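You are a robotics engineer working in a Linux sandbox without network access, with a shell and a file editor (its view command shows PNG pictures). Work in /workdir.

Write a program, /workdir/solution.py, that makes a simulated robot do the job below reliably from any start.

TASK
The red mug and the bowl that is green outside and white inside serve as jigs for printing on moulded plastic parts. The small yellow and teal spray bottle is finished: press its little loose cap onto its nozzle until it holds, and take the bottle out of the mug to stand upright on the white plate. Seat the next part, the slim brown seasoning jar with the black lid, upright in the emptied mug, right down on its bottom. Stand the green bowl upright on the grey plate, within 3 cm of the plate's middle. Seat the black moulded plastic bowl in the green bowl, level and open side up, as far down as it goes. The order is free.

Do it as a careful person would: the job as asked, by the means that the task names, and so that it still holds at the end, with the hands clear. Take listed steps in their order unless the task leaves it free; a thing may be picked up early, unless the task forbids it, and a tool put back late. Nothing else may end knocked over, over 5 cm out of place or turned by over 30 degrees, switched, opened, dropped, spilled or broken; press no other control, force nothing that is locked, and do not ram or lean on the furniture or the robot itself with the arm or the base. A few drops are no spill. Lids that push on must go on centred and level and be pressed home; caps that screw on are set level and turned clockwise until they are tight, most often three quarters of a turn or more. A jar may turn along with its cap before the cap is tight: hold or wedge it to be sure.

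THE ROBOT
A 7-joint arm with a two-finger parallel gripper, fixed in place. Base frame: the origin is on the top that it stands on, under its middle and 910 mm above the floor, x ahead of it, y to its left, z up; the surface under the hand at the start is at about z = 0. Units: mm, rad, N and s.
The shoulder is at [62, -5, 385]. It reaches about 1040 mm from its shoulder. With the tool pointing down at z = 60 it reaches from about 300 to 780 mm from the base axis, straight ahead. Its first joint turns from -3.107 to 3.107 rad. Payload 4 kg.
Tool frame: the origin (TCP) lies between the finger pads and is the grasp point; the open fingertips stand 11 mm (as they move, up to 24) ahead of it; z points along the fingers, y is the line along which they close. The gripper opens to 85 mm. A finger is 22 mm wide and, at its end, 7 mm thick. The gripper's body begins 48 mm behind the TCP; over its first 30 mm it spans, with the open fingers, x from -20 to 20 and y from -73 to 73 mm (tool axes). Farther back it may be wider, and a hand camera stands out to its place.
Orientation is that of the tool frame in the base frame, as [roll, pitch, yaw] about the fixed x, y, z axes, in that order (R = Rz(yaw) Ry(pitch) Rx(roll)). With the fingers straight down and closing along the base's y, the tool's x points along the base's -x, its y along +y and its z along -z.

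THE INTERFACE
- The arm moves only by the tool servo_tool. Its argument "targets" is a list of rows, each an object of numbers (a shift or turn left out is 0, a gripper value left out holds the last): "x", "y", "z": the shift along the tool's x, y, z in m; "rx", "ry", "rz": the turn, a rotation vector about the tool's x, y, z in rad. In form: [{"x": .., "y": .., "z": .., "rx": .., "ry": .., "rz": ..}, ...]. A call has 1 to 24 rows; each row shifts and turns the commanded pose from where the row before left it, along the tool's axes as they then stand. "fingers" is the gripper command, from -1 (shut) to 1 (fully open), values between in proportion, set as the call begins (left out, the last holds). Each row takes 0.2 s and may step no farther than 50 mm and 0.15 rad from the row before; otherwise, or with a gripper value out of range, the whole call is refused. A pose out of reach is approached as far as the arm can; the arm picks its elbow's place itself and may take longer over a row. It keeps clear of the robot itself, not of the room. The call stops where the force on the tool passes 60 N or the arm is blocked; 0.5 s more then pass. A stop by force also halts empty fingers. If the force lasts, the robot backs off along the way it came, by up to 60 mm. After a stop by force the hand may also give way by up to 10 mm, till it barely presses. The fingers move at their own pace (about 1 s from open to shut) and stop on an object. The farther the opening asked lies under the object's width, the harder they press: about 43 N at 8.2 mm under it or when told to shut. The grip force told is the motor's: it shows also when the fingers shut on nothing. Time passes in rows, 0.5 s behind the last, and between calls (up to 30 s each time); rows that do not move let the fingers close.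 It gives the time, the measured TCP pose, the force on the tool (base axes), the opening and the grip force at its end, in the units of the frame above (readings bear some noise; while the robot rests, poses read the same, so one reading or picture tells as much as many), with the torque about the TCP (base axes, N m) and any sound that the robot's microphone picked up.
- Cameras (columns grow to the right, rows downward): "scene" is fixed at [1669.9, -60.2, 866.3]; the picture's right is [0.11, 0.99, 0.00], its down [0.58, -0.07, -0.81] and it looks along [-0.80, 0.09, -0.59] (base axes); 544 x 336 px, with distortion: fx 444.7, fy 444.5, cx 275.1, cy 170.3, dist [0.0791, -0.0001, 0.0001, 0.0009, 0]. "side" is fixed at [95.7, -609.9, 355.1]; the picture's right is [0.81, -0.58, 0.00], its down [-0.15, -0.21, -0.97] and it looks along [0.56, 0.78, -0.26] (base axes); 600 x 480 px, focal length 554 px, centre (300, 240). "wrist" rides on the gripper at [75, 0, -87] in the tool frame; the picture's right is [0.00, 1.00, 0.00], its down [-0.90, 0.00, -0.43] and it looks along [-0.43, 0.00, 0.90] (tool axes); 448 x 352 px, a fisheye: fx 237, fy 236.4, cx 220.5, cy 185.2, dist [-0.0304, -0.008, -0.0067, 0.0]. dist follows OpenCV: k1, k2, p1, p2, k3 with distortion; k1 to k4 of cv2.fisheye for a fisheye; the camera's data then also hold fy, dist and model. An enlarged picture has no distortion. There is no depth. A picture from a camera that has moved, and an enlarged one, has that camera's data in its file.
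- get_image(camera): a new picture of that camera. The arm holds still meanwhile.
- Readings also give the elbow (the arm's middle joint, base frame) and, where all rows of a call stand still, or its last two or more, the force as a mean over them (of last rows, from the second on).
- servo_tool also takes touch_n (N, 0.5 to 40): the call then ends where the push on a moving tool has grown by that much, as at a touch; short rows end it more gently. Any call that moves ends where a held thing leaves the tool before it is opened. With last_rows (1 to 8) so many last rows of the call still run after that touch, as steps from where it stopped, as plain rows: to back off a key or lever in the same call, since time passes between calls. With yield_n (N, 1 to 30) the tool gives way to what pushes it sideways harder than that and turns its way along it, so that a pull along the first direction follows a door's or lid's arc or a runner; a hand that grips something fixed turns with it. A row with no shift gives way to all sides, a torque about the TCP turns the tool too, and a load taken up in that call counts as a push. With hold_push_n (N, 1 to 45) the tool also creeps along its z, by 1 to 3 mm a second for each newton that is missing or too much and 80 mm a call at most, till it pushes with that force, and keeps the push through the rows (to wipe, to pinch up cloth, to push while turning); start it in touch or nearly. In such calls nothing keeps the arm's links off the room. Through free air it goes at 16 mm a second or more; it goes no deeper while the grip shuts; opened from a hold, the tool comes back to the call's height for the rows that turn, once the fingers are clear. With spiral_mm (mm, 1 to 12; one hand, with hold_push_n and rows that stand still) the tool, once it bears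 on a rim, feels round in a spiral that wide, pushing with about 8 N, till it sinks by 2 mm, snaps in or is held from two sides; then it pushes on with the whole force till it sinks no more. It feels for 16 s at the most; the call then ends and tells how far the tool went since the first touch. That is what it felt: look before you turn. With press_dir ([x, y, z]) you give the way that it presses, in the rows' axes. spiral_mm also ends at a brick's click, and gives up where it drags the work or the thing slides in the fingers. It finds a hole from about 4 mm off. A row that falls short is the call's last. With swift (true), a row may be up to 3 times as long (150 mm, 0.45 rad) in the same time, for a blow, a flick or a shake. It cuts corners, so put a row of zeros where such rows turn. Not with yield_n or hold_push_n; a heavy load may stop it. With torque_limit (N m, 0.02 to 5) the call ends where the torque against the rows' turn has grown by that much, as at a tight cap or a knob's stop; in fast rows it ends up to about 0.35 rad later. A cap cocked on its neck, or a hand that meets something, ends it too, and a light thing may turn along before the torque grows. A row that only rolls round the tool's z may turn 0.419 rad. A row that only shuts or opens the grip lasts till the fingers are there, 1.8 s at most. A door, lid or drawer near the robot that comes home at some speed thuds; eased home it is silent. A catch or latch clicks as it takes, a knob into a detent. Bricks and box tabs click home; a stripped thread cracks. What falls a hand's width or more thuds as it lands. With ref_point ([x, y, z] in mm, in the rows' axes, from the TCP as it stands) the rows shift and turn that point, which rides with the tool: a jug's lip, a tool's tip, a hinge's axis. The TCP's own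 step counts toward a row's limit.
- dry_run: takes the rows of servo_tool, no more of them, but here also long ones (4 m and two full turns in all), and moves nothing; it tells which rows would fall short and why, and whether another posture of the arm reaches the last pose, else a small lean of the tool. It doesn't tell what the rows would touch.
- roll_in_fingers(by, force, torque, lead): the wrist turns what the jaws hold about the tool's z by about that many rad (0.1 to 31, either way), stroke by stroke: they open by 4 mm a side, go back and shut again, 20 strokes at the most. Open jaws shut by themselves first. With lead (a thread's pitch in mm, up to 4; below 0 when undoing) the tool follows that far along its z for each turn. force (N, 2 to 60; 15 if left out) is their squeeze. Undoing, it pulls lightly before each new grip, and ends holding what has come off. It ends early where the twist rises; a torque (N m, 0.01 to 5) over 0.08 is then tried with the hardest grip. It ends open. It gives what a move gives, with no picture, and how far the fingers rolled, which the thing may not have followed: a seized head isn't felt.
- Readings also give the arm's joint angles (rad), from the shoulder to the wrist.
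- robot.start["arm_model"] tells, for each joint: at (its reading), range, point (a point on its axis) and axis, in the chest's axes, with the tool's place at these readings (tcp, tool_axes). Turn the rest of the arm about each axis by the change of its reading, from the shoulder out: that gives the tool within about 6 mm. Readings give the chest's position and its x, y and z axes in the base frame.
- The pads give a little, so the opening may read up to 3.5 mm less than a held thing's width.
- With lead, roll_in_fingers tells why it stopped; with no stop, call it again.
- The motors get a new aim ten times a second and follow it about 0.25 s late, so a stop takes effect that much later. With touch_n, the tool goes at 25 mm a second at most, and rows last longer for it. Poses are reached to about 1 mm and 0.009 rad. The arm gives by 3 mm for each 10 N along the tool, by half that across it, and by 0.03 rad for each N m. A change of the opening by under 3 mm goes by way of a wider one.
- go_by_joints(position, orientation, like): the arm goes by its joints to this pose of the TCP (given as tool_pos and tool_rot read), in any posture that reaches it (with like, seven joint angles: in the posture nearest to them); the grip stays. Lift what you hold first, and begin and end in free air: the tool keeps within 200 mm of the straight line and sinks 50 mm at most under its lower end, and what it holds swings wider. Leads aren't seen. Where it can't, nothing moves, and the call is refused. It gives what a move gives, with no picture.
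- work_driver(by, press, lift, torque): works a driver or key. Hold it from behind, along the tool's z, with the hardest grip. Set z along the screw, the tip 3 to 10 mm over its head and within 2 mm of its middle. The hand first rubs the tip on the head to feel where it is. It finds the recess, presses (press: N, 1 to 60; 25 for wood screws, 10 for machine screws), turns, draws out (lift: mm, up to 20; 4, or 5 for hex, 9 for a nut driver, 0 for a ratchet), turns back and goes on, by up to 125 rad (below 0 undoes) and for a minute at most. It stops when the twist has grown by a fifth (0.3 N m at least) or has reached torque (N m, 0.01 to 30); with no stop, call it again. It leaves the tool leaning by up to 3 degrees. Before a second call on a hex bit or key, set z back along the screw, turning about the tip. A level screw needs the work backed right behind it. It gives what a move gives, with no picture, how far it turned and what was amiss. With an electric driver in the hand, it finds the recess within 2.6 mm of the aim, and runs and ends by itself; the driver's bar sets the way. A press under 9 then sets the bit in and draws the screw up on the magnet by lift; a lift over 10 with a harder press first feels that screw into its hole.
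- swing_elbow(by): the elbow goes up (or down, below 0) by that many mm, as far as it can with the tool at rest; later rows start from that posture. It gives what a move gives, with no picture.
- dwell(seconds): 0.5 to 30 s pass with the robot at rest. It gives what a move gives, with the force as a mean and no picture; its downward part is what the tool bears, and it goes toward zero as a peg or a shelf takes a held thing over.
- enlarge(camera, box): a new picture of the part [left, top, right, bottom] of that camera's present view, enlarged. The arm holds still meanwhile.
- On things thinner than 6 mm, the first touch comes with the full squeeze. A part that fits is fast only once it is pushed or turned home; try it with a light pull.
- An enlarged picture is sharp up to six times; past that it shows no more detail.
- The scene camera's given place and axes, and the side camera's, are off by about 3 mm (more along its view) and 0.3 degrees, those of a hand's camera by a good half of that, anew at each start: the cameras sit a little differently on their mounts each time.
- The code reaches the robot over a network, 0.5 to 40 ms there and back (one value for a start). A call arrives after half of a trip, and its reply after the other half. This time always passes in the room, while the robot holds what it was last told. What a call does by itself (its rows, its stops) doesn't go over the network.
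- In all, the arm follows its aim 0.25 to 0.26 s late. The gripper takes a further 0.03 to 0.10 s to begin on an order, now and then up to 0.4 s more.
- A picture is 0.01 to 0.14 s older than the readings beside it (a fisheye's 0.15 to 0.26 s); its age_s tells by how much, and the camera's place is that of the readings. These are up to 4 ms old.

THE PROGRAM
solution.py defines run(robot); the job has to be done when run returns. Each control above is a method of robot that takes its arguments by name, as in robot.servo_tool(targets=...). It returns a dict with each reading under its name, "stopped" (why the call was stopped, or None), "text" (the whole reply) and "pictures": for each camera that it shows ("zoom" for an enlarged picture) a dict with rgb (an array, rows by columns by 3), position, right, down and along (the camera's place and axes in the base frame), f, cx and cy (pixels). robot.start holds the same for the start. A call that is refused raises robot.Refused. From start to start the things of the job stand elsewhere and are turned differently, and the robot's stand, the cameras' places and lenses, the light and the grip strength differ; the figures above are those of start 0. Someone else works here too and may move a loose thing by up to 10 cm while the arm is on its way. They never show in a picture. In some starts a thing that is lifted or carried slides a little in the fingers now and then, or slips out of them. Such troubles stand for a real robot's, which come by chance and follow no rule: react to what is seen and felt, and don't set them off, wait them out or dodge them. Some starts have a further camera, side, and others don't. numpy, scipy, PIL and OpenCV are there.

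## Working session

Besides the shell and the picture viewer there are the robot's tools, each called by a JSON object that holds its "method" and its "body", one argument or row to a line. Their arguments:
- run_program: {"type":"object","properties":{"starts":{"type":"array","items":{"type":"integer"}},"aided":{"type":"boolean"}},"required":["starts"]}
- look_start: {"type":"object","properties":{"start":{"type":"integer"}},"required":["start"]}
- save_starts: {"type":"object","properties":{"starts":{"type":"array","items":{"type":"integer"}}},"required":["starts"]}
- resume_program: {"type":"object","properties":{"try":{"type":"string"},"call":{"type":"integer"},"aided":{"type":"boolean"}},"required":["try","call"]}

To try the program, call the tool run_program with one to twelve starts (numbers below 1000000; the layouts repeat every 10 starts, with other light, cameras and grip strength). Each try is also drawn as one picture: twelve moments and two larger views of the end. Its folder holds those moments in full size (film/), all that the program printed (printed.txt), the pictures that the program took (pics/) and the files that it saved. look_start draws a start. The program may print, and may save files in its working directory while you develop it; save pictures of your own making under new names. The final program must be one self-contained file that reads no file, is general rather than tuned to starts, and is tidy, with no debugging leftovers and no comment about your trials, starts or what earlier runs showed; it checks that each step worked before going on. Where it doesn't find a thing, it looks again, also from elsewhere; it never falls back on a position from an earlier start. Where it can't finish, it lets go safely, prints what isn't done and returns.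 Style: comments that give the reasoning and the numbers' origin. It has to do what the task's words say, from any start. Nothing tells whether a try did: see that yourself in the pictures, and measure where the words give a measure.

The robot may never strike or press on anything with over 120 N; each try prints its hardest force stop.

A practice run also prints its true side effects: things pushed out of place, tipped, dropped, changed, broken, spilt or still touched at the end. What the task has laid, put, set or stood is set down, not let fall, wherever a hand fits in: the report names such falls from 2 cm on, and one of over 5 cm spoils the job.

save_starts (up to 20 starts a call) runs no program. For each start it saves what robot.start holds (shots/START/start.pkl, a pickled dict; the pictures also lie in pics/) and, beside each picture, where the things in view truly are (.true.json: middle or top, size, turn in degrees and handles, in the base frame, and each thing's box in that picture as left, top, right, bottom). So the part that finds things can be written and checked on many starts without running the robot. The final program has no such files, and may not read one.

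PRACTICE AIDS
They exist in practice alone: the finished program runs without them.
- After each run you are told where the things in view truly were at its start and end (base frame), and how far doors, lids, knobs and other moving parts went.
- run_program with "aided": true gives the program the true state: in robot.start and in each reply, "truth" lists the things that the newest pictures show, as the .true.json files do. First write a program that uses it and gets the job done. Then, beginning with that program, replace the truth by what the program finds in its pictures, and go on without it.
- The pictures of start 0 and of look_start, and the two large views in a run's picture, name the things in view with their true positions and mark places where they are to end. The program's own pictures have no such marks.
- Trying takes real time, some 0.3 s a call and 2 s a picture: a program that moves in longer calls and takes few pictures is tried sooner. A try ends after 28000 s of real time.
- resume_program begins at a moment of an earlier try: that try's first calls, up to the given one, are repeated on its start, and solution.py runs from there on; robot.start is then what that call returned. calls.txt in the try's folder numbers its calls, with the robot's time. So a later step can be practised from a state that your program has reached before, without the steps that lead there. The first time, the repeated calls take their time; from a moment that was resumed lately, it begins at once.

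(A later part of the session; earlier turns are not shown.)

View /workdir/dev/sheet.png

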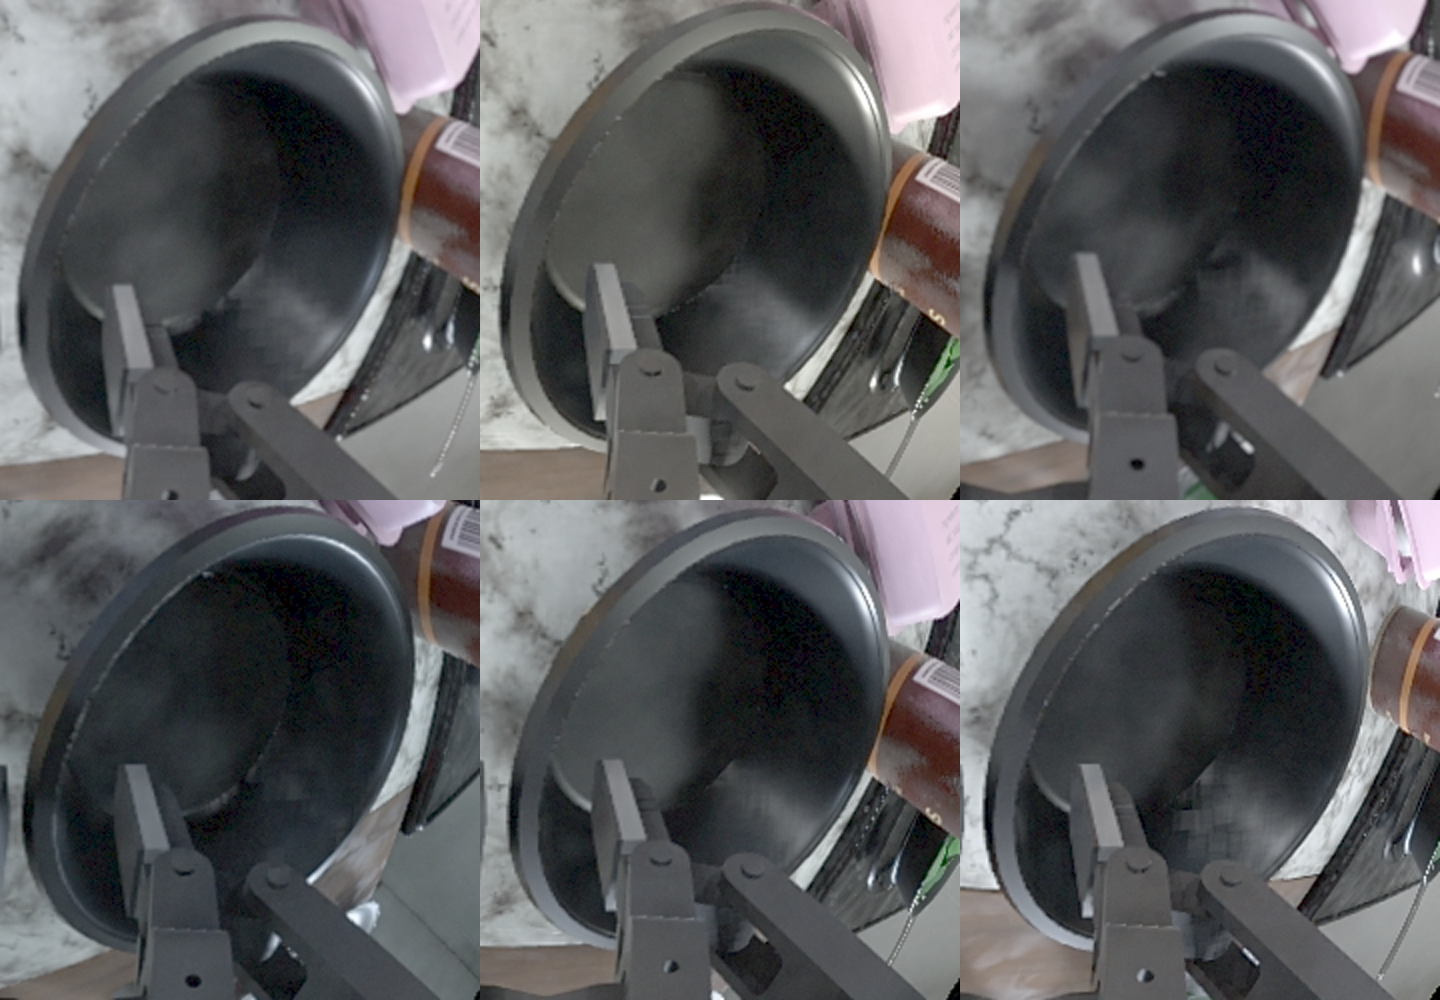

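```bash
cd /workdir; wc -l dev/*.py; cat dev/build.sh
```

```text
    14 dev/a1.py
    19 dev/a2.py
    74 dev/cal.py
    20 dev/data.py
    77 dev/debug.py
    22 dev/e1.py
    27 dev/e10.py
    43 dev/e2.py
    38 dev/e3.py
   125 dev/e4.py
    82 dev/e4base.py
     8 dev/e5.py
   143 dev/e6.py
    12 dev/e7.py
    13 dev/e8.py
    26 dev/e9.py
     8 dev/fin.py
   819 dev/job.py
   549 dev/job_v1.py
   703 dev/job_v2.py
   756 dev/job_v3.py
   801 dev/job_v4.py
   803 dev/job_v5.py
    11 dev/kin.py
   118 dev/lib0.py
     5 dev/map.py
    17 dev/mont.py
    11 dev/o1.py
    13 dev/o2.py
    17 dev/off.py
    18 dev/p2.py
    17 dev/prof.py
  1239 dev/prog.py
    13 dev/r1.py
    20 dev/r2.py
     9 dev/r3.py
     3 dev/r4.py
    13 dev/r5.py
    35 dev/rec.py
     7 dev/sheet.py
  1223 dev/sol_023.py
     9 dev/t1.py
    22 dev/t2.py
    17 dev/t3.py
    24 dev/t4.py
    22 dev/t5.py
     9 dev/v1.py
    17 dev/v2.py
    21 dev/v3.py
    18 dev/v4.py
    13 dev/v5.py
   420 dev/vision.py
   412 dev/vision_v1.py
    17 dev/x1.py
    15 dev/x2.py
    12 dev/x3.py
    65 dev/x4.py
    40 dev/x5.py
  9124 total
#!/bin/sh
cd /workdir/dev
if [ "$1" = debug ]; then cat vision.py job.py debug.py > ../solution.py; else cat vision.py job.py > ../solution.py; fi
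cat vision.py job.py > prog.py
python3 -m py_compile ../solution.py
```

```bash
cd /workdir; cat dev/job.py
```

```text
# ---------------------------------------------------------------------------
# The arm
# ---------------------------------------------------------------------------

class Trouble(Exception):
    """A step did not go as planned; the text says how."""


def bearing_of(vector):
    return np.arctan2(vector[1], vector[0])


def pointing_down(bearing, lean=0.):
    """Tool axes with the hand camera toward the bearing and the fingers down, or leaning that way."""
    x = heading(bearing)
    return np.column_stack([x, np.cross(x, UP), -UP]) @ turn((0, lean, 0))


def blend(first, last, part):
    """Tool axes part of the way from first to last. The camera swings round by the far side,
    because the last joint has its stop where the camera faces the robot."""
    bearings = [bearing_of(axes[:, 0]) for axes in (first, last)]
    leans = [Rotation.from_matrix(pointing_down(bearing).T @ axes).as_rotvec()
             for bearing, axes in zip(bearings, (first, last))]
    return pointing_down(np.interp(part, (0, 1), bearings)) @ turn(leans[0] + part * (leans[1] - leans[0]))


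class Arm:
    """The robot's controls in terms of poses in the base frame."""

    def __init__(self, robot):
        self.robot, self.loaded = robot, False
        self.mount_error = np.zeros(3)  # of the hand camera, in tool axes
        self.note(robot.start)

    def note(self, reply):
        self.reply = reply
        self.place = np.array(reply["tool_pos"], float)
        self.axes = Rotation.from_euler("xyz", reply["tool_rot"]).as_matrix()
        self.opening = reply["gripper_width"]
        # The thinnest thing, the black bowl's wall, reads 3 mm.
        if self.loaded and (self.opening < 1.5 or "left the tool" in (reply["stopped"] or "")):
            self.loaded = False
            raise Trouble("the thing left the fingers")

    def unfold(self):
        """Takes the posture with the elbow up and the wrist's rolls at zero, high over the table:
        from there the hand can turn far either way."""
        orientation = Rotation.from_matrix(pointing_down(0.)).as_euler("xyz")
        self.note(self.robot.go_by_joints(position=[560, 0, 330], orientation=orientation.tolist(),
                                          like=[0, .6, 0, 1.3, 0, 1.24, 0]))

    def stroke(self, place, axes, pace=35., touch=None):
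        """Goes straight to the pose at pace mm a row. Tells whether a touch (N) ended the way."""
        first, shift = self.axes, place - self.place
        twist = Rotation.from_matrix(first.T @ axes).magnitude()
        twist += abs(bearing_of(axes[:, 0]) - bearing_of(first[:, 0])) * (twist > 2)
        count = int(max(np.linalg.norm(shift) / pace, twist / .11)) + 1
        poses = [blend(first, axes, part) for part in np.linspace(0, 1, count + 1)]
        rows = [dict(zip(("x", "y", "z", "rx", "ry", "rz"), map(float, (
            *(shift @ old / count / 1000), *Rotation.from_matrix(old.T @ new).as_rotvec()))))
            for old, new in zip(poses, poses[1:])]
        for i in range(0, count, 24):
            self.note(self.robot.servo_tool(targets=rows[i:i + 24], **({"touch_n": touch} if touch else {})))
            if self.reply["stopped"] and not touch:
                raise Trouble("the arm stopped: " + self.reply["stopped"])
            if self.reply["stopped"]:
                return True
        if np.linalg.norm(self.place - place) > 25:
            raise Trouble("the arm fell short")
        return False

    def move(self, place, axes=None, within=None):
        """Goes to the pose through free air. Friction in the joints leaves the tool a little off,
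        so for close work the rest is made up until it is within that many mm."""
        axes = self.axes if axes is None else axes
        self.stroke(place, axes)
        for _ in range(4 if within else 0):
            askew = Rotation.from_matrix(self.axes.T @ axes).magnitude()
            if np.linalg.norm(self.place - place) < within and askew < .01:
                break
            self.stroke(place, axes)

    def lower(self, depth, touch, pace=2.):
        """Goes down till it touches. The stop comes 0.25 s late and the arm gives 3 mm for 10 N,
        so the overshoot is about 4 N for each mm of pace."""
        return self.stroke(self.place - depth * UP, self.axes, pace, touch)

    def fingers(self, opening):
        self.loaded = False
        self.note(self.robot.servo_tool(targets=[{}], fingers=float(np.clip(opening / 42.5 - 1, -1, 1))))
        self.loaded = opening == 0 and self.opening > 1.5

    def borne(self):
        """The weight that the tool bears, as a mean over a second."""
        self.note(self.robot.dwell(seconds=1.))
        return -self.reply["mean force"][2]

    def look(self, *bodies):
        """A picture from the hand, and a second, enlarged one of the given bodies if that adds detail."""
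        # The picture is up to 0.26 s older than the pose that comes with it, so the arm rests first.
        self.note(self.robot.dwell(seconds=.5))
        hand, error = (self.place, self.axes, self.opening), self.axes @ self.mount_error
        whole = View(self.robot.get_image(camera="wrist")["pictures"]["wrist"], hand, None, error)
        if not bodies:
            return [whole]
        pixels = whole.project(np.vstack([body.outline(whole.eye)[0] for body in bodies]))
        middle = (pixels.min(axis=0) + pixels.max(axis=0)) / 2
        # Enlarging is sharp up to six times, which is a box of 76 px; past half the picture it gains little.
        half = max(38, np.ptp(pixels, axis=0).max() / 2 + 12)
        if half > 110 or (middle < half).any() or (middle + half > whole.lab.shape[1::-1]).any():
            return [whole]
        box = [int(round(edge)) for edge in (*(middle - half), *(middle + half))]
        return [whole, View(self.robot.enlarge(camera="wrist", box=box)["pictures"]["zoom"], hand, whole, error)]


# ---------------------------------------------------------------------------
# Choosing grips and ways
# ---------------------------------------------------------------------------

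class Grip:
    """How a thing is held; mm and rad.

    The point at (radius, height) of the thing lies on the tool's axis, ahead of the TCP by
    ahead. lean is that of the wall between the pads. The fingers come at opening, and shut
    they should read within widths. play is how far the thing's weight may turn it in the
    pads, about the tool's x and y.
    """

    def __init__(self, radius, height, ahead, lean, opening, widths, play):
        self.radius, self.height, self.ahead, self.lean = radius, height, ahead, lean
        self.opening, self.widths, self.play = opening, widths, play

    def fits(self, width):
        return self.widths[0] <= width <= self.widths[1]

    def pose(self, body, out, side, pitch):
        """The tool's pose with the pads closing along the radial direction out, pitched about that."""
        out = unit(out - (out @ body.axis) * body.axis)
        z = -np.cos(self.lean) * body.axis - np.sin(self.lean) * out
        y = side * (np.cos(self.lean) * out - np.sin(self.lean) * body.axis)
        axes = np.column_stack([np.cross(y, z), y, z]) @ turn((0, pitch, 0))
        return body.at(self.height) + self.radius * out - self.ahead * axes[:, 2], axes


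GRIPS = {
    # The fingertips end 10 mm above the cap's open end, clear of the bottle's collar.
    "cap": Grip(0, 21, 12, 0., 50, (21, 27), (0., 0.)),
    # Only the collar stands out of the mug far enough; the fingertips stay 5 mm above the shoulder.
    "bottle": Grip(0, 134, 19, 0., 58, (27, 34), (.01, .04)),
    # By the lid, so that the fingertips end above the mug's rim. The flip lid's tab adds 4 mm to the
    # width; a pad on it could lift the lid, so such a grip does not pass.
    "jar": Grip(0, 112, 5, 0., 85, (53, 58.3), (.01, .04)),
    # The bowls are wider than the gripper and are pinched at the rim.
    "green bowl": Grip(73, 54.5, 12, .26, 36, (6, 15), (.06, .06)),
    # 15 mm deep: seated, this rim stands only 19 mm above the green one.
    "black bowl": Grip(71.5, 52, 16.5, .32, 30, (2, 8), (.06, .06)),
}
GRIPS["capped bottle"] = GRIPS["bottle"]

# How far above its holder's foot a thing's foot lies when it is seated there.
SEATS = {
    "cap": {"bottle": 143.},
    "bottle": {"mug": 7., "white plate": 6.},
    "capped bottle": {"mug": 7., "white plate": 6.},
    "jar": {"mug": 7.},
    "green bowl": {"grey plate": 6.},
    "black bowl": {"green bowl": 28.5},
}

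SHOULDER = np.array([60., 0., 385.])
ARM_LENGTH = 735.  # from the shoulder to the wrist, outstretched
EYE = np.array([75., 0., -87.])  # the hand camera's place in the tool frame
CRUISE = 215.  # the empty hand crosses at this height, its fingertips above the capped bottle (183 mm)
STAND_OFF = 60.  # this far back from any grip the fingertips are clear of the thing
COMPASS = np.array([heading(angle) for angle in np.radians(np.arange(0, 360, 10))])


def wrist(place, axes):
    """By the arm's model the wrist lies 309.5 mm behind the TCP."""
    return place - 309.5 * axes[:, 2]


def spare_reach(place, axes):
    return ARM_LENGTH - np.linalg.norm(wrist(place, axes) - SHOULDER)


def reachable(spot, height, axes):
    """The TCP's place over the spot at that height, or as high as the arm gets there."""
    x, y, z = wrist(np.append(spot[:2], 0.), axes) - SHOULDER
    return np.append(spot[:2], min(height, np.sqrt(max((ARM_LENGTH - 2) ** 2 - x * x - y * y, 0)) - z))


def hand_balls(place, axes, opening):
    """Middles and radii of balls that cover the fingers, their linkage, the camera and the wrist."""
    half = opening / 2
    balls = [(0, 0, -75, 26), (0, 0, -110, 40), (83, 0, -104, 22), (-41, 0, -107, 24), (0, 0, -160, 48),
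             (0, 0, -220, 48)]
    for side in (-1, 1):
        balls += [(0, side * (half + 4), 12, 11), (0, side * (half + 7), -10, 13), (0, side * (half + 18), -38, 16),
                  (0, side * (half / 2 + 38), -60, 18), (0, side * 58, -82, 18)]
    balls = np.array(balls, float)
    return place + balls[:, :3] @ axes.T, balls[:, 3]


def awkwardness(place, axes, opening, obstacles, room, swing):
    """The cost of working at a pose: 0 is ideal, over 100 is not to be tried.

    room tells how far out the wrist may go toward each point of the compass.
    swing is the camera's best bearing, counted from straight away from the robot.
    """
    middles, radii = hand_balls(place, axes, opening)
    gaps = np.array([(body.distances(middles) - radii).min() for body in obstacles] + [99.])
    hover = place - STAND_OFF * axes[:, 2]
    reach = min(spare_reach(place, axes), spare_reach(place + 115 * UP, axes),
                spare_reach(np.append(hover[:2], CRUISE), axes))
    bearing = bearing_of(axes[:, 0]) - bearing_of(place - SHOULDER)
    beyond = (COMPASS @ wrist(hover, axes) - room).max()
    barred = (gaps.min() < 3 or (middles[:, 2] - radii).min() < 2 or beyond > 0
              or reach < 3 or abs(bearing) > 2.45)
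    twist = 5 * abs(bearing - swing) + 15 * max(abs(bearing) - np.pi / 2, 0)
    return np.maximum(25 - gaps, 0).sum() + max(20 - reach, 0) + twist + 100 * barred


# ---------------------------------------------------------------------------
# The job
# ---------------------------------------------------------------------------

# Where the hand looks from, as (TCP, bearing, lean): far and near first, then from the sides.
OUTLOOKS = [[((700, 100, 300), .15, .35), ((520, 80, 330), .15, .2)],
            [((660, -110, 300), -.2, .3), ((620, 210, 300), .3, .3), ((420, -20, 330), 0., .1)]]
WORKSPACE = (620., 80.), 460.  # middle and radius of the part of the table that is searched
STILL_THERE = .35  # where a thing was last seen, a third of its outline is proof enough
SURE = .7  # under this score, a better match nearby is looked for
STRAYED = 125.  # someone may move a thing by up to 10 cm
LEVEL = np.radians(3.5)  # twice the doubt of a tilt that is measured from a rim's ellipse

# How far from its holder's middle a thing may seem to stand. The plates have flat middles (of the
# 30 mm allowed on the grey one, 10 are kept for doubt); the green bowl centres what lies level in
# it; and a jar that is nearer to the mug's middle than its rim is can only be inside.
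LEEWAY = {"white plate": 35., "grey plate": 20., "green bowl": 10., "mug": 30.}


def apart(a, b):
    """The level distance between two bodies' feet."""
    return np.linalg.norm((a.foot - b.foot)[:2])


def along_sight(body, eye, rise):
    """The shift that raises the body by that much and leaves it at its place in the picture."""
    sight = (body.foot + body.top) / 2 - eye
    return sight * rise / sight[2]


class Job:
    def __init__(self, robot):
        self.arm, self.troubles = Arm(robot), (Trouble, robot.Refused)
        self.things = {}  # what stands about, by kind
        self.homes = {}  # each thing as it was first found
        self.tries = Counter()  # by step
        self.held = None  # the body in the fingers, in tool axes
        self.origin = None  # the tool's pose where that was gripped
        self.swing = 0.  # the camera's best bearing for the present grip
        self.seated = set()  # what has been set down with care; what merely fell into place is seated anew
        self.bottle = "bottle"
        self.room = COMPASS @ SHOULDER + 200.  # the robot's own surroundings, to begin with

    # -- Knowing where things are --

    def hold(self, body):
        self.held = body.moved(-self.arm.place).moved(rotation=self.arm.axes.T)

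    def carried(self):
        return self.held.moved(self.arm.place, self.arm.axes)

    def others(self, kind):
        standing = [body for body in self.things.values() if body.kind != kind]
        return standing + ([self.carried()] if self.held else [])

    def holder_of(self, body):
        """The thing that this body stands in or on, if any."""
        holders = (self.things.get(kind) for kind in SEATS.get(body.kind, ()))
        return next((holder for holder in holders if holder and apart(body, holder) < .5 * holder.shape.radius), None)

    def seat(self, kind, holder):
        """The thing as it would stand in the middle of its holder."""
        return Body(kind, self.things[holder].foot + SEATS[kind][holder] * UP)

    def rested(self, body):
        """The body upright on what lies under it; one picture tells its height poorly."""
        holder = self.holder_of(body)
        return Body(body.kind, np.append(body.foot[:2], self.seat(body.kind, holder.kind).foot[2] if holder else 0.))

    def has_room(self, body):
        """No thing stands inside another, unless one of them is the other's holder."""
        return all(apart(body, other) > min(body.shape.radius, other.shape.radius)
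                   or body.foot[2] > other.top[2] or other.foot[2] > body.top[2]
                   or other.kind in SEATS.get(body.kind, ()) or body.kind in SEATS.get(other.kind, ())
                   for other in self.things.values() if other.kind != body.kind)
< truncated lines 302-517 >
....notice_changes(views, kind)
        if not self.still_at(kind, views, 20):
            return False
        # The close look is taken with the fingertips 15 mm short of the thing's top.
        back = (SHAPES[kind].height - grip.height + fingertip(grip.opening) - grip.ahead + 15) * axes[:, 2]
        arm.move(grip.pose(self.things[kind], *style)[0] - back, axes)
        if not self.still_at(kind, arm.look(self.things[kind]), 10):
            return False
        place, axes = grip.pose(self.things[kind], *style)
        arm.move(place - back, axes, within=1.5)
        if not arm.stroke(place, axes, 5., touch=6):
            body = self.measure(self.things[kind], arm.look())
            if body.score > STILL_THERE and apart(body, self.things[kind]) < 6:
                arm.move(place, axes, within=1.2)
                return True
        arm.move(place - STAND_OFF * axes[:, 2], axes)
        return False

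    def pick(self, goal):
        """Grips a thing in a way that also suits setting it down as the goal shows it."""
        arm, kind, grip = self.arm, goal.kind, GRIPS[goal.kind]
        shunned = None
        for _ in range(5):
            style = self.plan_grip(self.things[kind], goal, shunned)
            if not self.approach(kind, style):
                continue
            arm.fingers(0)
            if grip.fits(arm.opening):
                self.seated.discard(kind)
                self.origin = arm.place, arm.axes
                self.hold(self.things.pop(kind))
                self.swing = -style[1] * np.pi / 2 if grip.radius else 0.
                return
            shunned = style[0]
            self.let_go(grip)
        # What was seen may have been something else, so the thing is to be sought afresh.
        del self.things[kind]
        raise Trouble("no sound grip on the %s" % kind)

    def let_go(self, grip):
        """Opens in two stages, so that the thing is free before the fingers go fast, and backs off."""
        arm = self.arm
        self.held = None
        arm.fingers(min(arm.opening + 8, grip.opening))
        arm.fingers(grip.opening)
        arm.move(arm.place - STAND_OFF * arm.axes[:, 2])

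    # -- Setting down --

    def upright_at(self, foot, axes):
        """The tool's pose, near these axes, that stands the held thing upright with its foot there."""
        axis = axes @ self.held.axis
        hinge = np.cross(axis, UP)
        axes = turn(hinge * angle_between(axis, UP) / (np.linalg.norm(hinge) + 1e-12)) @ axes
        return foot - axes @ self.held.foot, axes

    def plan_setting(self, goal):
        """The easiest turn of the hand, about the vertical, for standing the held thing at its goal."""
        self.widen_room()
        obstacles, opening = self.obstacles(goal), GRIPS[goal.kind].opening
        poses = [self.upright_at(goal.foot, turn(bearing_of(way) * UP) @ self.arm.axes) for way in COMPASS]
        costs = [awkwardness(place, axes, opening, obstacles, self.room, self.swing) for place, axes in poses]
        if min(costs) > 100:
            raise Trouble("no room for the hand where the %s is to go" % goal.kind)
        return poses[int(np.argmin(costs))][1]

    def bring_over(self, holder, gap):
        """Brings the held thing upright over its holder, that gap above its top. Both are measured
        there, last thing, since one may have slid and the other may have been moved."""
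        arm, kind = self.arm, self.held.kind
        lift = SHAPES[holder].height + gap
        # A wide thing hides its holder, which is therefore measured from one side first.
        aside = min(2.4 * self.held.shape.radius, 130.) if self.held.shape.radius > 25 else 0.
        for _ in range(4):
            axes = self.plan_setting(self.seat(kind, holder))
            if aside:
                place, axes = self.upright_at(self.things[holder].foot + (lift + 20) * UP, axes)
                spots = [place - back * heading(bearing_of(axes[:, 0])) for back in np.linspace(aside, 0, 6)]
                spots = [np.append(spot[:2], max(spot[2], self.clear_height(spot, axes))) for spot in spots]
                self.travel(next((spot for spot in spots if spare_reach(spot, axes) > 5), spots[-1]), axes)
                views = arm.look(self.things[holder])
                self.measure_held(views)
                self.notice_changes(views, holder)
                if not self.still_at(holder, views, 20):
                    continue
            self.travel(*self.upright_at(self.things[holder].foot + lift * UP, axes))
            views = arm.look(self.things[holder], self.carried())
            self.measure_held(views)
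            if aside:
                # What little shows of the holder now, if anything, only confirms the better measurement.
                old = self.things[holder]
                body, share = self.measure(old, views), judge(views[0], old, self.others(holder))[1]
                if share < .22 or body.score > STILL_THERE and apart(body, old) < 7:
                    return
            elif self.still_at(holder, views, 8):
                return
        raise Trouble("the %s does not stay in one place" % holder)

    def set_down(self, foot, entry):
        """Lowers the held thing from entry mm above its place until it stands, and lets go there.
        Gives False, with the thing lifted again, if it came to rest too high."""
        arm, kind = self.arm, self.held.kind
        arm.move(*self.upright_at(foot + entry * UP, arm.axes), within=1.)
        # A slide may have put the height in doubt by 10 mm; the last of the way is felt slowly.
        if not arm.lower(entry - 12, 4, 5.) and not arm.lower(28, 4, 1.5):
            raise Trouble("the %s meets no ground" % kind)
        body = self.carried()
        if body.foot[2] > foot[2] + 13:
            arm.move(arm.place + (entry + foot[2] - body.foot[2]) * UP)
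            return False
        self.things[kind] = self.rested(body)
        self.seated.add(kind)
        self.let_go(GRIPS[kind])
        return True

    def inspect(self, kind):
        """Measures a thing that has been let go, and makes sure that the bottle still has its cap."""
        views = self.arm.look(self.things[kind])
        if self.still_at(kind, views, STRAYED) and kind == "capped bottle":
            bare = fit(views, Body("bottle", self.things[kind].foot), self.others(kind), FLAT)
            if bare.score > self.things[kind].score + .1:
                self.name_bottle("bottle")
                raise Trouble("the cap is off the bottle")

    def name_bottle(self, kind):
        self.things[kind] = Body(kind, self.things.pop(self.bottle).foot)
        self.bottle = kind

    # -- The steps --

    def take_up(self, goal):
        """Grips and lifts a thing. Only what has come up straight is taken across the others."""
        self.pick(goal)
        self.rise(*self.upright_at(goal.foot, self.plan_setting(goal)))
        self.measure_held(self.arm.look(self.carried()))
        if not GRIPS[goal.kind].fits(self.arm.opening):
            raise Trouble("the %s hangs crooked in the fingers" % goal.kind)

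    def transfer(self, kind, holder):
        """Takes a thing and seats it in the middle of its holder."""
        self.take_up(self.seat(kind, holder))
        for _ in range(3):
            self.bring_over(holder, 18.)
            if any(step[0] == holder for step in self.due_steps()):
                return self.set_aside()
            if self.set_down(self.seat(kind, holder).foot, SHAPES[holder].height + 12 - SEATS[kind][holder]):
                return self.inspect(kind)
        raise Trouble("the %s does not go down into the %s" % (kind, holder))

    def set_aside(self):
        """Stands the held thing where it was first found, so that its holder can be put in place.
        The last 80 mm are felt, in case something has been moved there."""
        home = self.homes[self.held.kind]
        self.travel(*self.upright_at(home.foot + 80 * UP, self.plan_setting(home)))
        self.measure_held(self.arm.look(self.carried()))
        if not self.set_down(home.foot, 80.):
            raise Trouble("the %s does not go down in its old place" % home.kind)
        self.inspect(home.kind)

    def over_nozzle(self):
        """Whether the held cap is well down over the nozzle, of whose 9 mm it slides over 7 freely."""
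        cap, bottle = self.carried(), self.things.get("bottle")
        return bool(bottle) and apart(cap, bottle) < 6 and cap.foot[2] < bottle.top[2] - 4

    def feel_onto_nozzle(self, spread):
        """Lowers the held cap over the nozzle. It has 0.6 mm of play there, no more than the arm's
        own scatter, and the bottle stands too loosely to be rubbed on. So where the cap's edge lands
        on the nozzle it is lifted and tried again, along a sunflower spiral of that spread."""
        arm, tip = self.arm, self.things["bottle"].top
        axes = self.upright_at(tip, arm.axes)[1]
        for k in range(10):
            arm.move(*self.upright_at(tip + spread * np.sqrt(k) * heading(2.4 * k) + 5 * UP, axes))
            arm.lower(20, 3, 1.)
            if self.over_nozzle():
                return True
            # The nozzle's top tells the cap's height in the fingers better than the picture did.
            cap = self.carried()
            if 1 < abs(tip[2] - cap.foot[2]) < 8:
                self.hold(cap.moved(along_sight(cap, arm.place + arm.axes @ EYE, tip[2] - cap.foot[2])))
        return False

    def cap_bottle(self):
        """Presses the cap onto the nozzle, and tries it with a light pull."""
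        arm = self.arm
        unloaded = arm.borne()
        self.pick(self.seat("cap", "bottle"))
        if not self.over_nozzle():
            self.true_up_camera()
        # The snap takes about 10 N.
        for spread, push in ((.25, 20), (.4, 20), (.3, 28), (.55, 28)):
            if not self.over_nozzle():
                # From 35 mm above, the camera sees the whole nozzle past the cap.
                self.bring_over("bottle", 35.)
                if not self.feel_onto_nozzle(spread):
                    continue
            clear = arm.place + 12 * UP
            arm.lower(20, push, 1.)
            # A cap that holds takes the bottle (2 N) up with it; one that does not comes clear.
            arm.move(clear, within=2.)
            if arm.borne() - unloaded > 1.:
                arm.lower(24, 4, 1.5)
                self.let_go(GRIPS["cap"])
                self.name_bottle("capped bottle")
                return self.inspect(self.bottle)
        raise Trouble("the cap does not hold on the nozzle")

    # -- The whole --

    def kinds(self):
        """All things, each holder before what may stand in it."""
        loose = ["white plate", "grey plate", "green bowl", "black bowl", "mug", self.bottle, "jar"]
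        return loose + ["cap"] * (self.bottle == "bottle")

    def open_steps(self):
        """What still has to go where, going by the latest measurements. The jar, which tips easily,
        is safe in the mug before the bowls are handled beside its place."""
        steps = [("cap", "bottle")] * (self.bottle == "bottle")
        for kind, holder in ((self.bottle, "white plate"), ("jar", "mug"),
                             ("green bowl", "grey plate"), ("black bowl", "green bowl")):
            body, base = self.things.get(kind), self.things.get(holder)
            in_place = body and base and apart(body, base) < LEEWAY[holder] and body.tilt < LEVEL
            if not (in_place and kind in self.seated):
                steps.append((kind, holder))
        return steps

    def content(self, kind):
        """What stands in or on a thing, if anything. A cap on the nozzle does not count."""
        return next((body.kind for body in self.things.values()
                     if body.kind != "cap" and self.holder_of(body) is self.things[kind]), None)

    def due_steps(self):
        """The open steps, of five tries each, whose things have been found and whose holder is free."""
        return [(kind, holder) for kind, holder in self.open_steps()
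                if self.tries[kind, holder] < 5 and {kind, holder, self.bottle} <= set(self.things)
                and self.content(holder) in (None, kind)]

    def put_back(self):
        """Lowers the held thing till it meets something: where it came from or, failing that, here."""
        arm, (place, axes) = self.arm, self.origin
        # It may hang lower than was measured, a bowl that has swung down by as much as its radius.
        self.hold(self.carried().moved(-self.held.shape.radius * UP))
        try:
            if np.linalg.norm((arm.place - place)[:2]) > 8:
                self.travel(np.append(place[:2], self.clear_height(place, axes)), axes)
        except self.troubles as trouble:
            print("On the way back:", trouble)
        if arm.loaded:
            arm.lower(arm.place[2] - place[2] + 20, 4, 3.)

    def empty_hand(self):
        """Sets down what is in the fingers, if anything, and takes the hand clear."""
        arm = self.arm
        if self.held and self.held.kind == "cap" and self.over_nozzle():
            # A cap on the nozzle stays there: it might take the bottle along.
            self.things["cap"] = self.seat("cap", "bottle")
        elif self.held and arm.loaded:
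            self.put_back()
        if self.held:
            self.let_go(GRIPS[self.held.kind])
        elif arm.place[2] < CRUISE:
            arm.move(arm.place - min(STAND_OFF, CRUISE - arm.place[2]) * arm.axes[:, 2])

    def take_stock(self):
        """Empties the hand and looks at everything anew. Tells whether that could be done."""
        for _ in range(3):
            try:
                self.empty_hand()
                self.survey(self.kinds())
                return True
            except self.troubles as trouble:
                print("Trouble:", trouble)
        return False

    def work(self):
        """Works off the steps that are due, till there is trouble or none is left."""
        while self.due_steps():
            kind, holder = self.due_steps()[0]
            self.tries[kind, holder] += 1
            if kind == "cap":
                self.cap_bottle()
            elif self.content(kind):
                self.take_up(self.homes[self.content(kind)])
                self.set_aside()
            else:
                self.transfer(kind, holder)

    def run(self):
        """Takes stock and works, till a survey shows nothing more that can be done."""
        try:
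            self.arm.unfold()
        except self.troubles as trouble:
            print("Trouble:", trouble)
        while self.take_stock() and self.due_steps():
            try:
                self.work()
            except self.troubles as trouble:
                print("Trouble:", trouble)
        for kind, holder in self.open_steps():
            print("Not done: seating the %s in or on the %s." % (kind, holder))


def run(robot):
    Job(robot).run()
```

```bash
cd /workdir; sed -n 298,520p dev/job.py
```

```text
        return all(apart(body, other) > min(body.shape.radius, other.shape.radius)
                   or body.foot[2] > other.top[2] or other.foot[2] > body.top[2]
                   or other.kind in SEATS.get(body.kind, ()) or body.kind in SEATS.get(other.kind, ())
                   for other in self.things.values() if other.kind != body.kind)

    def measure(self, old, views):
        """Fits a body at rest to the pictures."""
        body = fit(views, self.rested(old), self.others(old.kind), FLAT, reach=7.)
        return self.or_askew(body, [old if old.tilt > LEVEL else body], views)

    def or_askew(self, upright, guesses, views):
        """The upright body, unless it is a bowl and a tilted one near a guess matches clearly better.
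        About half of that must be in sight: a scrap of outline can be matched with any tilt."""
        if "bowl" not in upright.kind:
            return upright
        others = self.others(upright.kind)
        fits = [fit(views, guess, others, FLAT + [3 * UP], [(.1, 0, 0), (0, .1, 0)], guess.top, 10.)
                for guess in guesses]
        better = [body for body in fits if body.tilt > LEVEL and body.score > max(upright.score + .05, SURE)
                  and max(judge(view, body, others)[1] for view in views) > .45]
        return max(better, key=lambda body: body.score, default=upright)

    def search(self, kind, views, middle, reach):
        """The best match for the thing within reach of the middle, on the table or in a holder."""
        regions, seats = [(0., middle, reach)], []
        for holder in set(SEATS.get(kind, ())) & set(self.things):
            seats.append(self.seat(kind, holder))
            regions.append((seats[-1].foot[2], seats[-1].foot, .5 * SHAPES[holder].radius))
        spotted = []
        for view in views:
            for level, *region in [] if view.enlarged else regions:
                spotted += [body for body in spot(view, kind, level, *region, 5)
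                            if abs(self.rested(body).foot[2] - level) < 2 and self.has_room(body)
                            and all(apart(body, old) > 5 for old in spotted)]
        found = sorted((fit(views, body, self.others(kind), FLAT) for body in spotted), key=lambda body: -body.score)
        if found and found[0].score < SURE:
            # A bowl that leans on a plate's rim, or lies askew in the other, tilts by some 0.4 rad.
            guesses = [body.moved(10 * UP, turn(.4 * heading(angle)), body.top)
                       for body in found[:3] + seats for angle in np.arange(6) * np.pi / 3]
            found[0] = self.or_askew(found[0], guesses, views)
        return found[0] if found and found[0].score > SHAPES[kind].least else None

    def recognise(self, kind, views):
        """The thing measured anew, where it was last seen or where it has been moved to, or None."""
        body = self.measure(self.things[kind], views)
        if body.score < SURE:
            better = self.search(kind, views, body.foot, STRAYED)
            if better and better.score > body.score + .1:
                return better
        return body if body.score > STILL_THERE else None

    def survey(self, kinds):
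        """Finds the things from high up. What is not found is sought from other places too."""
        views = []
        for outlooks in OUTLOOKS:
            for place, bearing, lean in outlooks:
                self.travel(np.array(place, float), pointing_down(bearing, lean))
                views += self.arm.look()
            missing = []
            for kind in kinds:
                body = kind in self.things and self.recognise(kind, views) or self.search(kind, views, *WORKSPACE)
                if body:
                    self.things[kind] = body
                    self.homes.setdefault(kind, body)
                else:
                    missing.append(kind)
            # A holder that shows too little of itself is vouched for by what is found seated in it.
            holders = [self.holder_of(self.things[kind]) for kind in kinds if kind not in missing]
            kinds = [kind for kind in missing if not any(holder and holder.kind == kind for holder in holders)]
            if not kinds:
                return
        for kind in kinds:
            self.things.pop(kind, None)

    def still_at(self, kind, views, within):
        """Measures a thing anew and tells whether it is that near to where it was thought to be.
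        If the pictures do not show it, the hand goes to look for it from elsewhere."""
        old, body = self.things[kind], self.recognise(kind, views)
        if body:
            self.things[kind] = body
            return apart(body, old) < within
        self.survey([kind])
        if kind not in self.things:
            raise Trouble("the %s is nowhere to be seen" % kind)
        return False

    def notice_changes(self, views, busy):
        """Follows up the other things in plain sight, so that the ways keep clear of them."""
        for kind, old in list(self.things.items()):
            if kind != busy and judge(views[0], old, self.others(kind))[1] > .7:
                body = self.recognise(kind, views[:1])
                if body and apart(body, old) > 10:
                    self.things[kind] = body

    def measure_held(self, views):
        """Measures how the thing sits in the fingers. It may have slid along the pads or turned a
        little; each mm of a supposed slide must be paid for with a better match."""
        x, y, z = self.arm.axes.T
        grip, known = GRIPS[self.held.kind], self.carried()
        turns, pads = [grip.play[0] * x, grip.play[1] * y], self.arm.place + grip.ahead * z

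        def slide(body):
            return body.at(grip.height) - known.at(grip.height)

        fits = [fit(views, known.moved(shift), [], [4 * x, y, 4 * z], turns, pads)
                for shift in (0 * x, 7 * x, -7 * x, 7 * z, -7 * z)]
        body = max(fits, key=lambda body: body.score - .004 * np.linalg.norm(slide(body)))
        if not grip.radius and abs(slide(body) @ z) < 2:
            # Depth from size is good to 2 mm only, and its error would pass into the sideways place.
            body = fit(views, body.moved(-(slide(body) @ z) * z), [], [4 * x, y], turns, pads)
        if body.score < STILL_THERE:
            raise Trouble("the %s has slipped too far in the fingers" % body.kind)
        self.hold(body)

    def true_up_camera(self):
        """The gripped cap stands on the table, midway between the pads. How far the pictures put it
        from there tells how far the hand camera is off its told place, in depth and sideways."""
        arm = self.arm
        views, body = arm.look(self.carried()), self.carried()
        level, across, error = body.foot[2], arm.axes[:, 1], np.zeros(3)
        for _ in range(3):
            seen = fit(views, body, [], 4 * np.eye(3))
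            step = along_sight(seen, views[0].eye, level - seen.foot[2])
            step += ((arm.place - seen.foot - step) @ across) * across
            body, error = seen.moved(step), error + step
            for view in views:
                view.eye = view.eye + step
        # The camera is told to be off by about 2 mm; four times that is a false match.
        if seen.score > STILL_THERE and np.linalg.norm(error) < 8:
            arm.mount_error += error @ arm.axes
            self.hold(body)

    # -- Moving --

    def clear_height(self, place, axes):
        """The least height of the TCP at which the hand and its load pass over that spot."""
        point = np.append(place[:2], 0.)
        middles, radii = hand_balls(point, axes, self.arm.opening)
        lows, height = middles[:, 2] - radii - 15, CRUISE
        if self.held:
            # A load may slide by 10 mm, and a wide one may sag by 0.2 rad.
            load = self.held.moved(point, axes)
            ends = np.array([load.foot, load.top])
            middles, radii = np.vstack([middles, ends]), np.append(radii, [load.shape.radius] * 2)
            lows = np.append(lows, ends[:, 2] - load.shape.radius * (np.sin(load.tilt) + .2) - 20)
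            height = 10 - lows.min()
        for body in self.things.values():
            near = np.linalg.norm((middles - body.foot)[:, :2], axis=1) < radii + body.shape.girths.max() + 20
            if near.any():
                height = max(height, body.top[2] - lows[near].min())
        return height

    def rise(self, place, axes):
        """Goes up to the height that passes over all things on the way to the pose, and gives it."""
        arm = self.arm
        height = max(self.clear_height(arm.place + part * (place - arm.place), blend(arm.axes, axes, part))
                     for part in np.linspace(0, 1, 30))
        top = reachable(arm.place, height, arm.axes)
        if arm.place[2] < top[2] - 3:
            arm.move(top)
        return height

    def travel(self, place, axes):
        """Goes up, across and down to the pose."""
        top = reachable(place, max(self.rise(place, axes), place[2]), axes)
        self.arm.move(top, axes)
        if place[2] < top[2] - 3:
            self.arm.move(place, axes)

    def widen_room(self):
        """Cupboards hang over the back of the worktop and clutter stands there. The wrist keeps
        within the hull of the robot and the places where the things of the job have stood."""
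        for body in self.things.values():
            self.room = np.maximum(self.room, COMPASS @ body.foot + body.shape.radius)

    def obstacles(self, body):
        """The things that the hand must keep clear of while it works at this body."""
        holder = self.holder_of(body)
        return [other for other in self.things.values() if other.kind != body.kind and other is not holder]

    # -- Taking hold --

    def best_grip(self, body, side, pitch, shunned=None):
        """The cheapest radial direction for a grip of that style on the body, with its cost."""
        grip, obstacles = GRIPS[body.kind], self.obstacles(body)
        swing = -side * np.pi / 2 if grip.radius else 0.
        costs = np.array([awkwardness(*grip.pose(body, out, side, pitch), grip.opening, obstacles, self.room, swing)
                          for out in COMPASS])
        if body.tilt > LEVEL:
            # Where a bowl lies askew, its rim is free on the high side.
            costs += 25 * (1 + COMPASS @ body.axis / np.sin(body.tilt))
        if shunned is not None:
            costs += 60 * abs(COMPASS @ shunned)
        return costs.min(), COMPASS[costs.argmin()]

    def plan_grip(self, body, goal, shunned):
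        """The grip that is easiest both where the body stands and at its goal."""
        self.widen_room()
        options = []
        for side in (-1, 1) if GRIPS[body.kind].radius else (1,):
            # A pitch about the pads gains reach; past 0.6 rad the load would hide its holder.
            for pitch in (0., .2, -.2, .4, -.4, .6, -.6):
                here, out = self.best_grip(body, side, pitch, shunned)
                there = self.best_grip(goal, side, pitch)[0]
                if max(here, there) < 100:
                    options.append((here + there + 40 * abs(pitch), (out, side, pitch)))
        if not options:
            raise Trouble("the hand cannot get at the %s" % body.kind)
        return min(options, key=lambda option: option[0])[1]

    def approach(self, kind, style):
        """Brings the open fingers round the thing, with a look from high up, from close by and at
        the end. Gives False, with the hand clear, if the thing has been moved meanwhile."""
        arm, grip = self.arm, GRIPS[kind]
        place, axes = grip.pose(self.things[kind], *style)
        hover = place - STAND_OFF * axes[:, 2]
        self.travel(np.append(hover[:2], max(hover[2], CRUISE)), axes)
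        arm.fingers(grip.opening)
        views = arm.look()
        self.notice_changes(views, kind)
        if not self.still_at(kind, views, 20):
            return False
        # The close look is taken with the fingertips 15 mm short of the thing's top.
```

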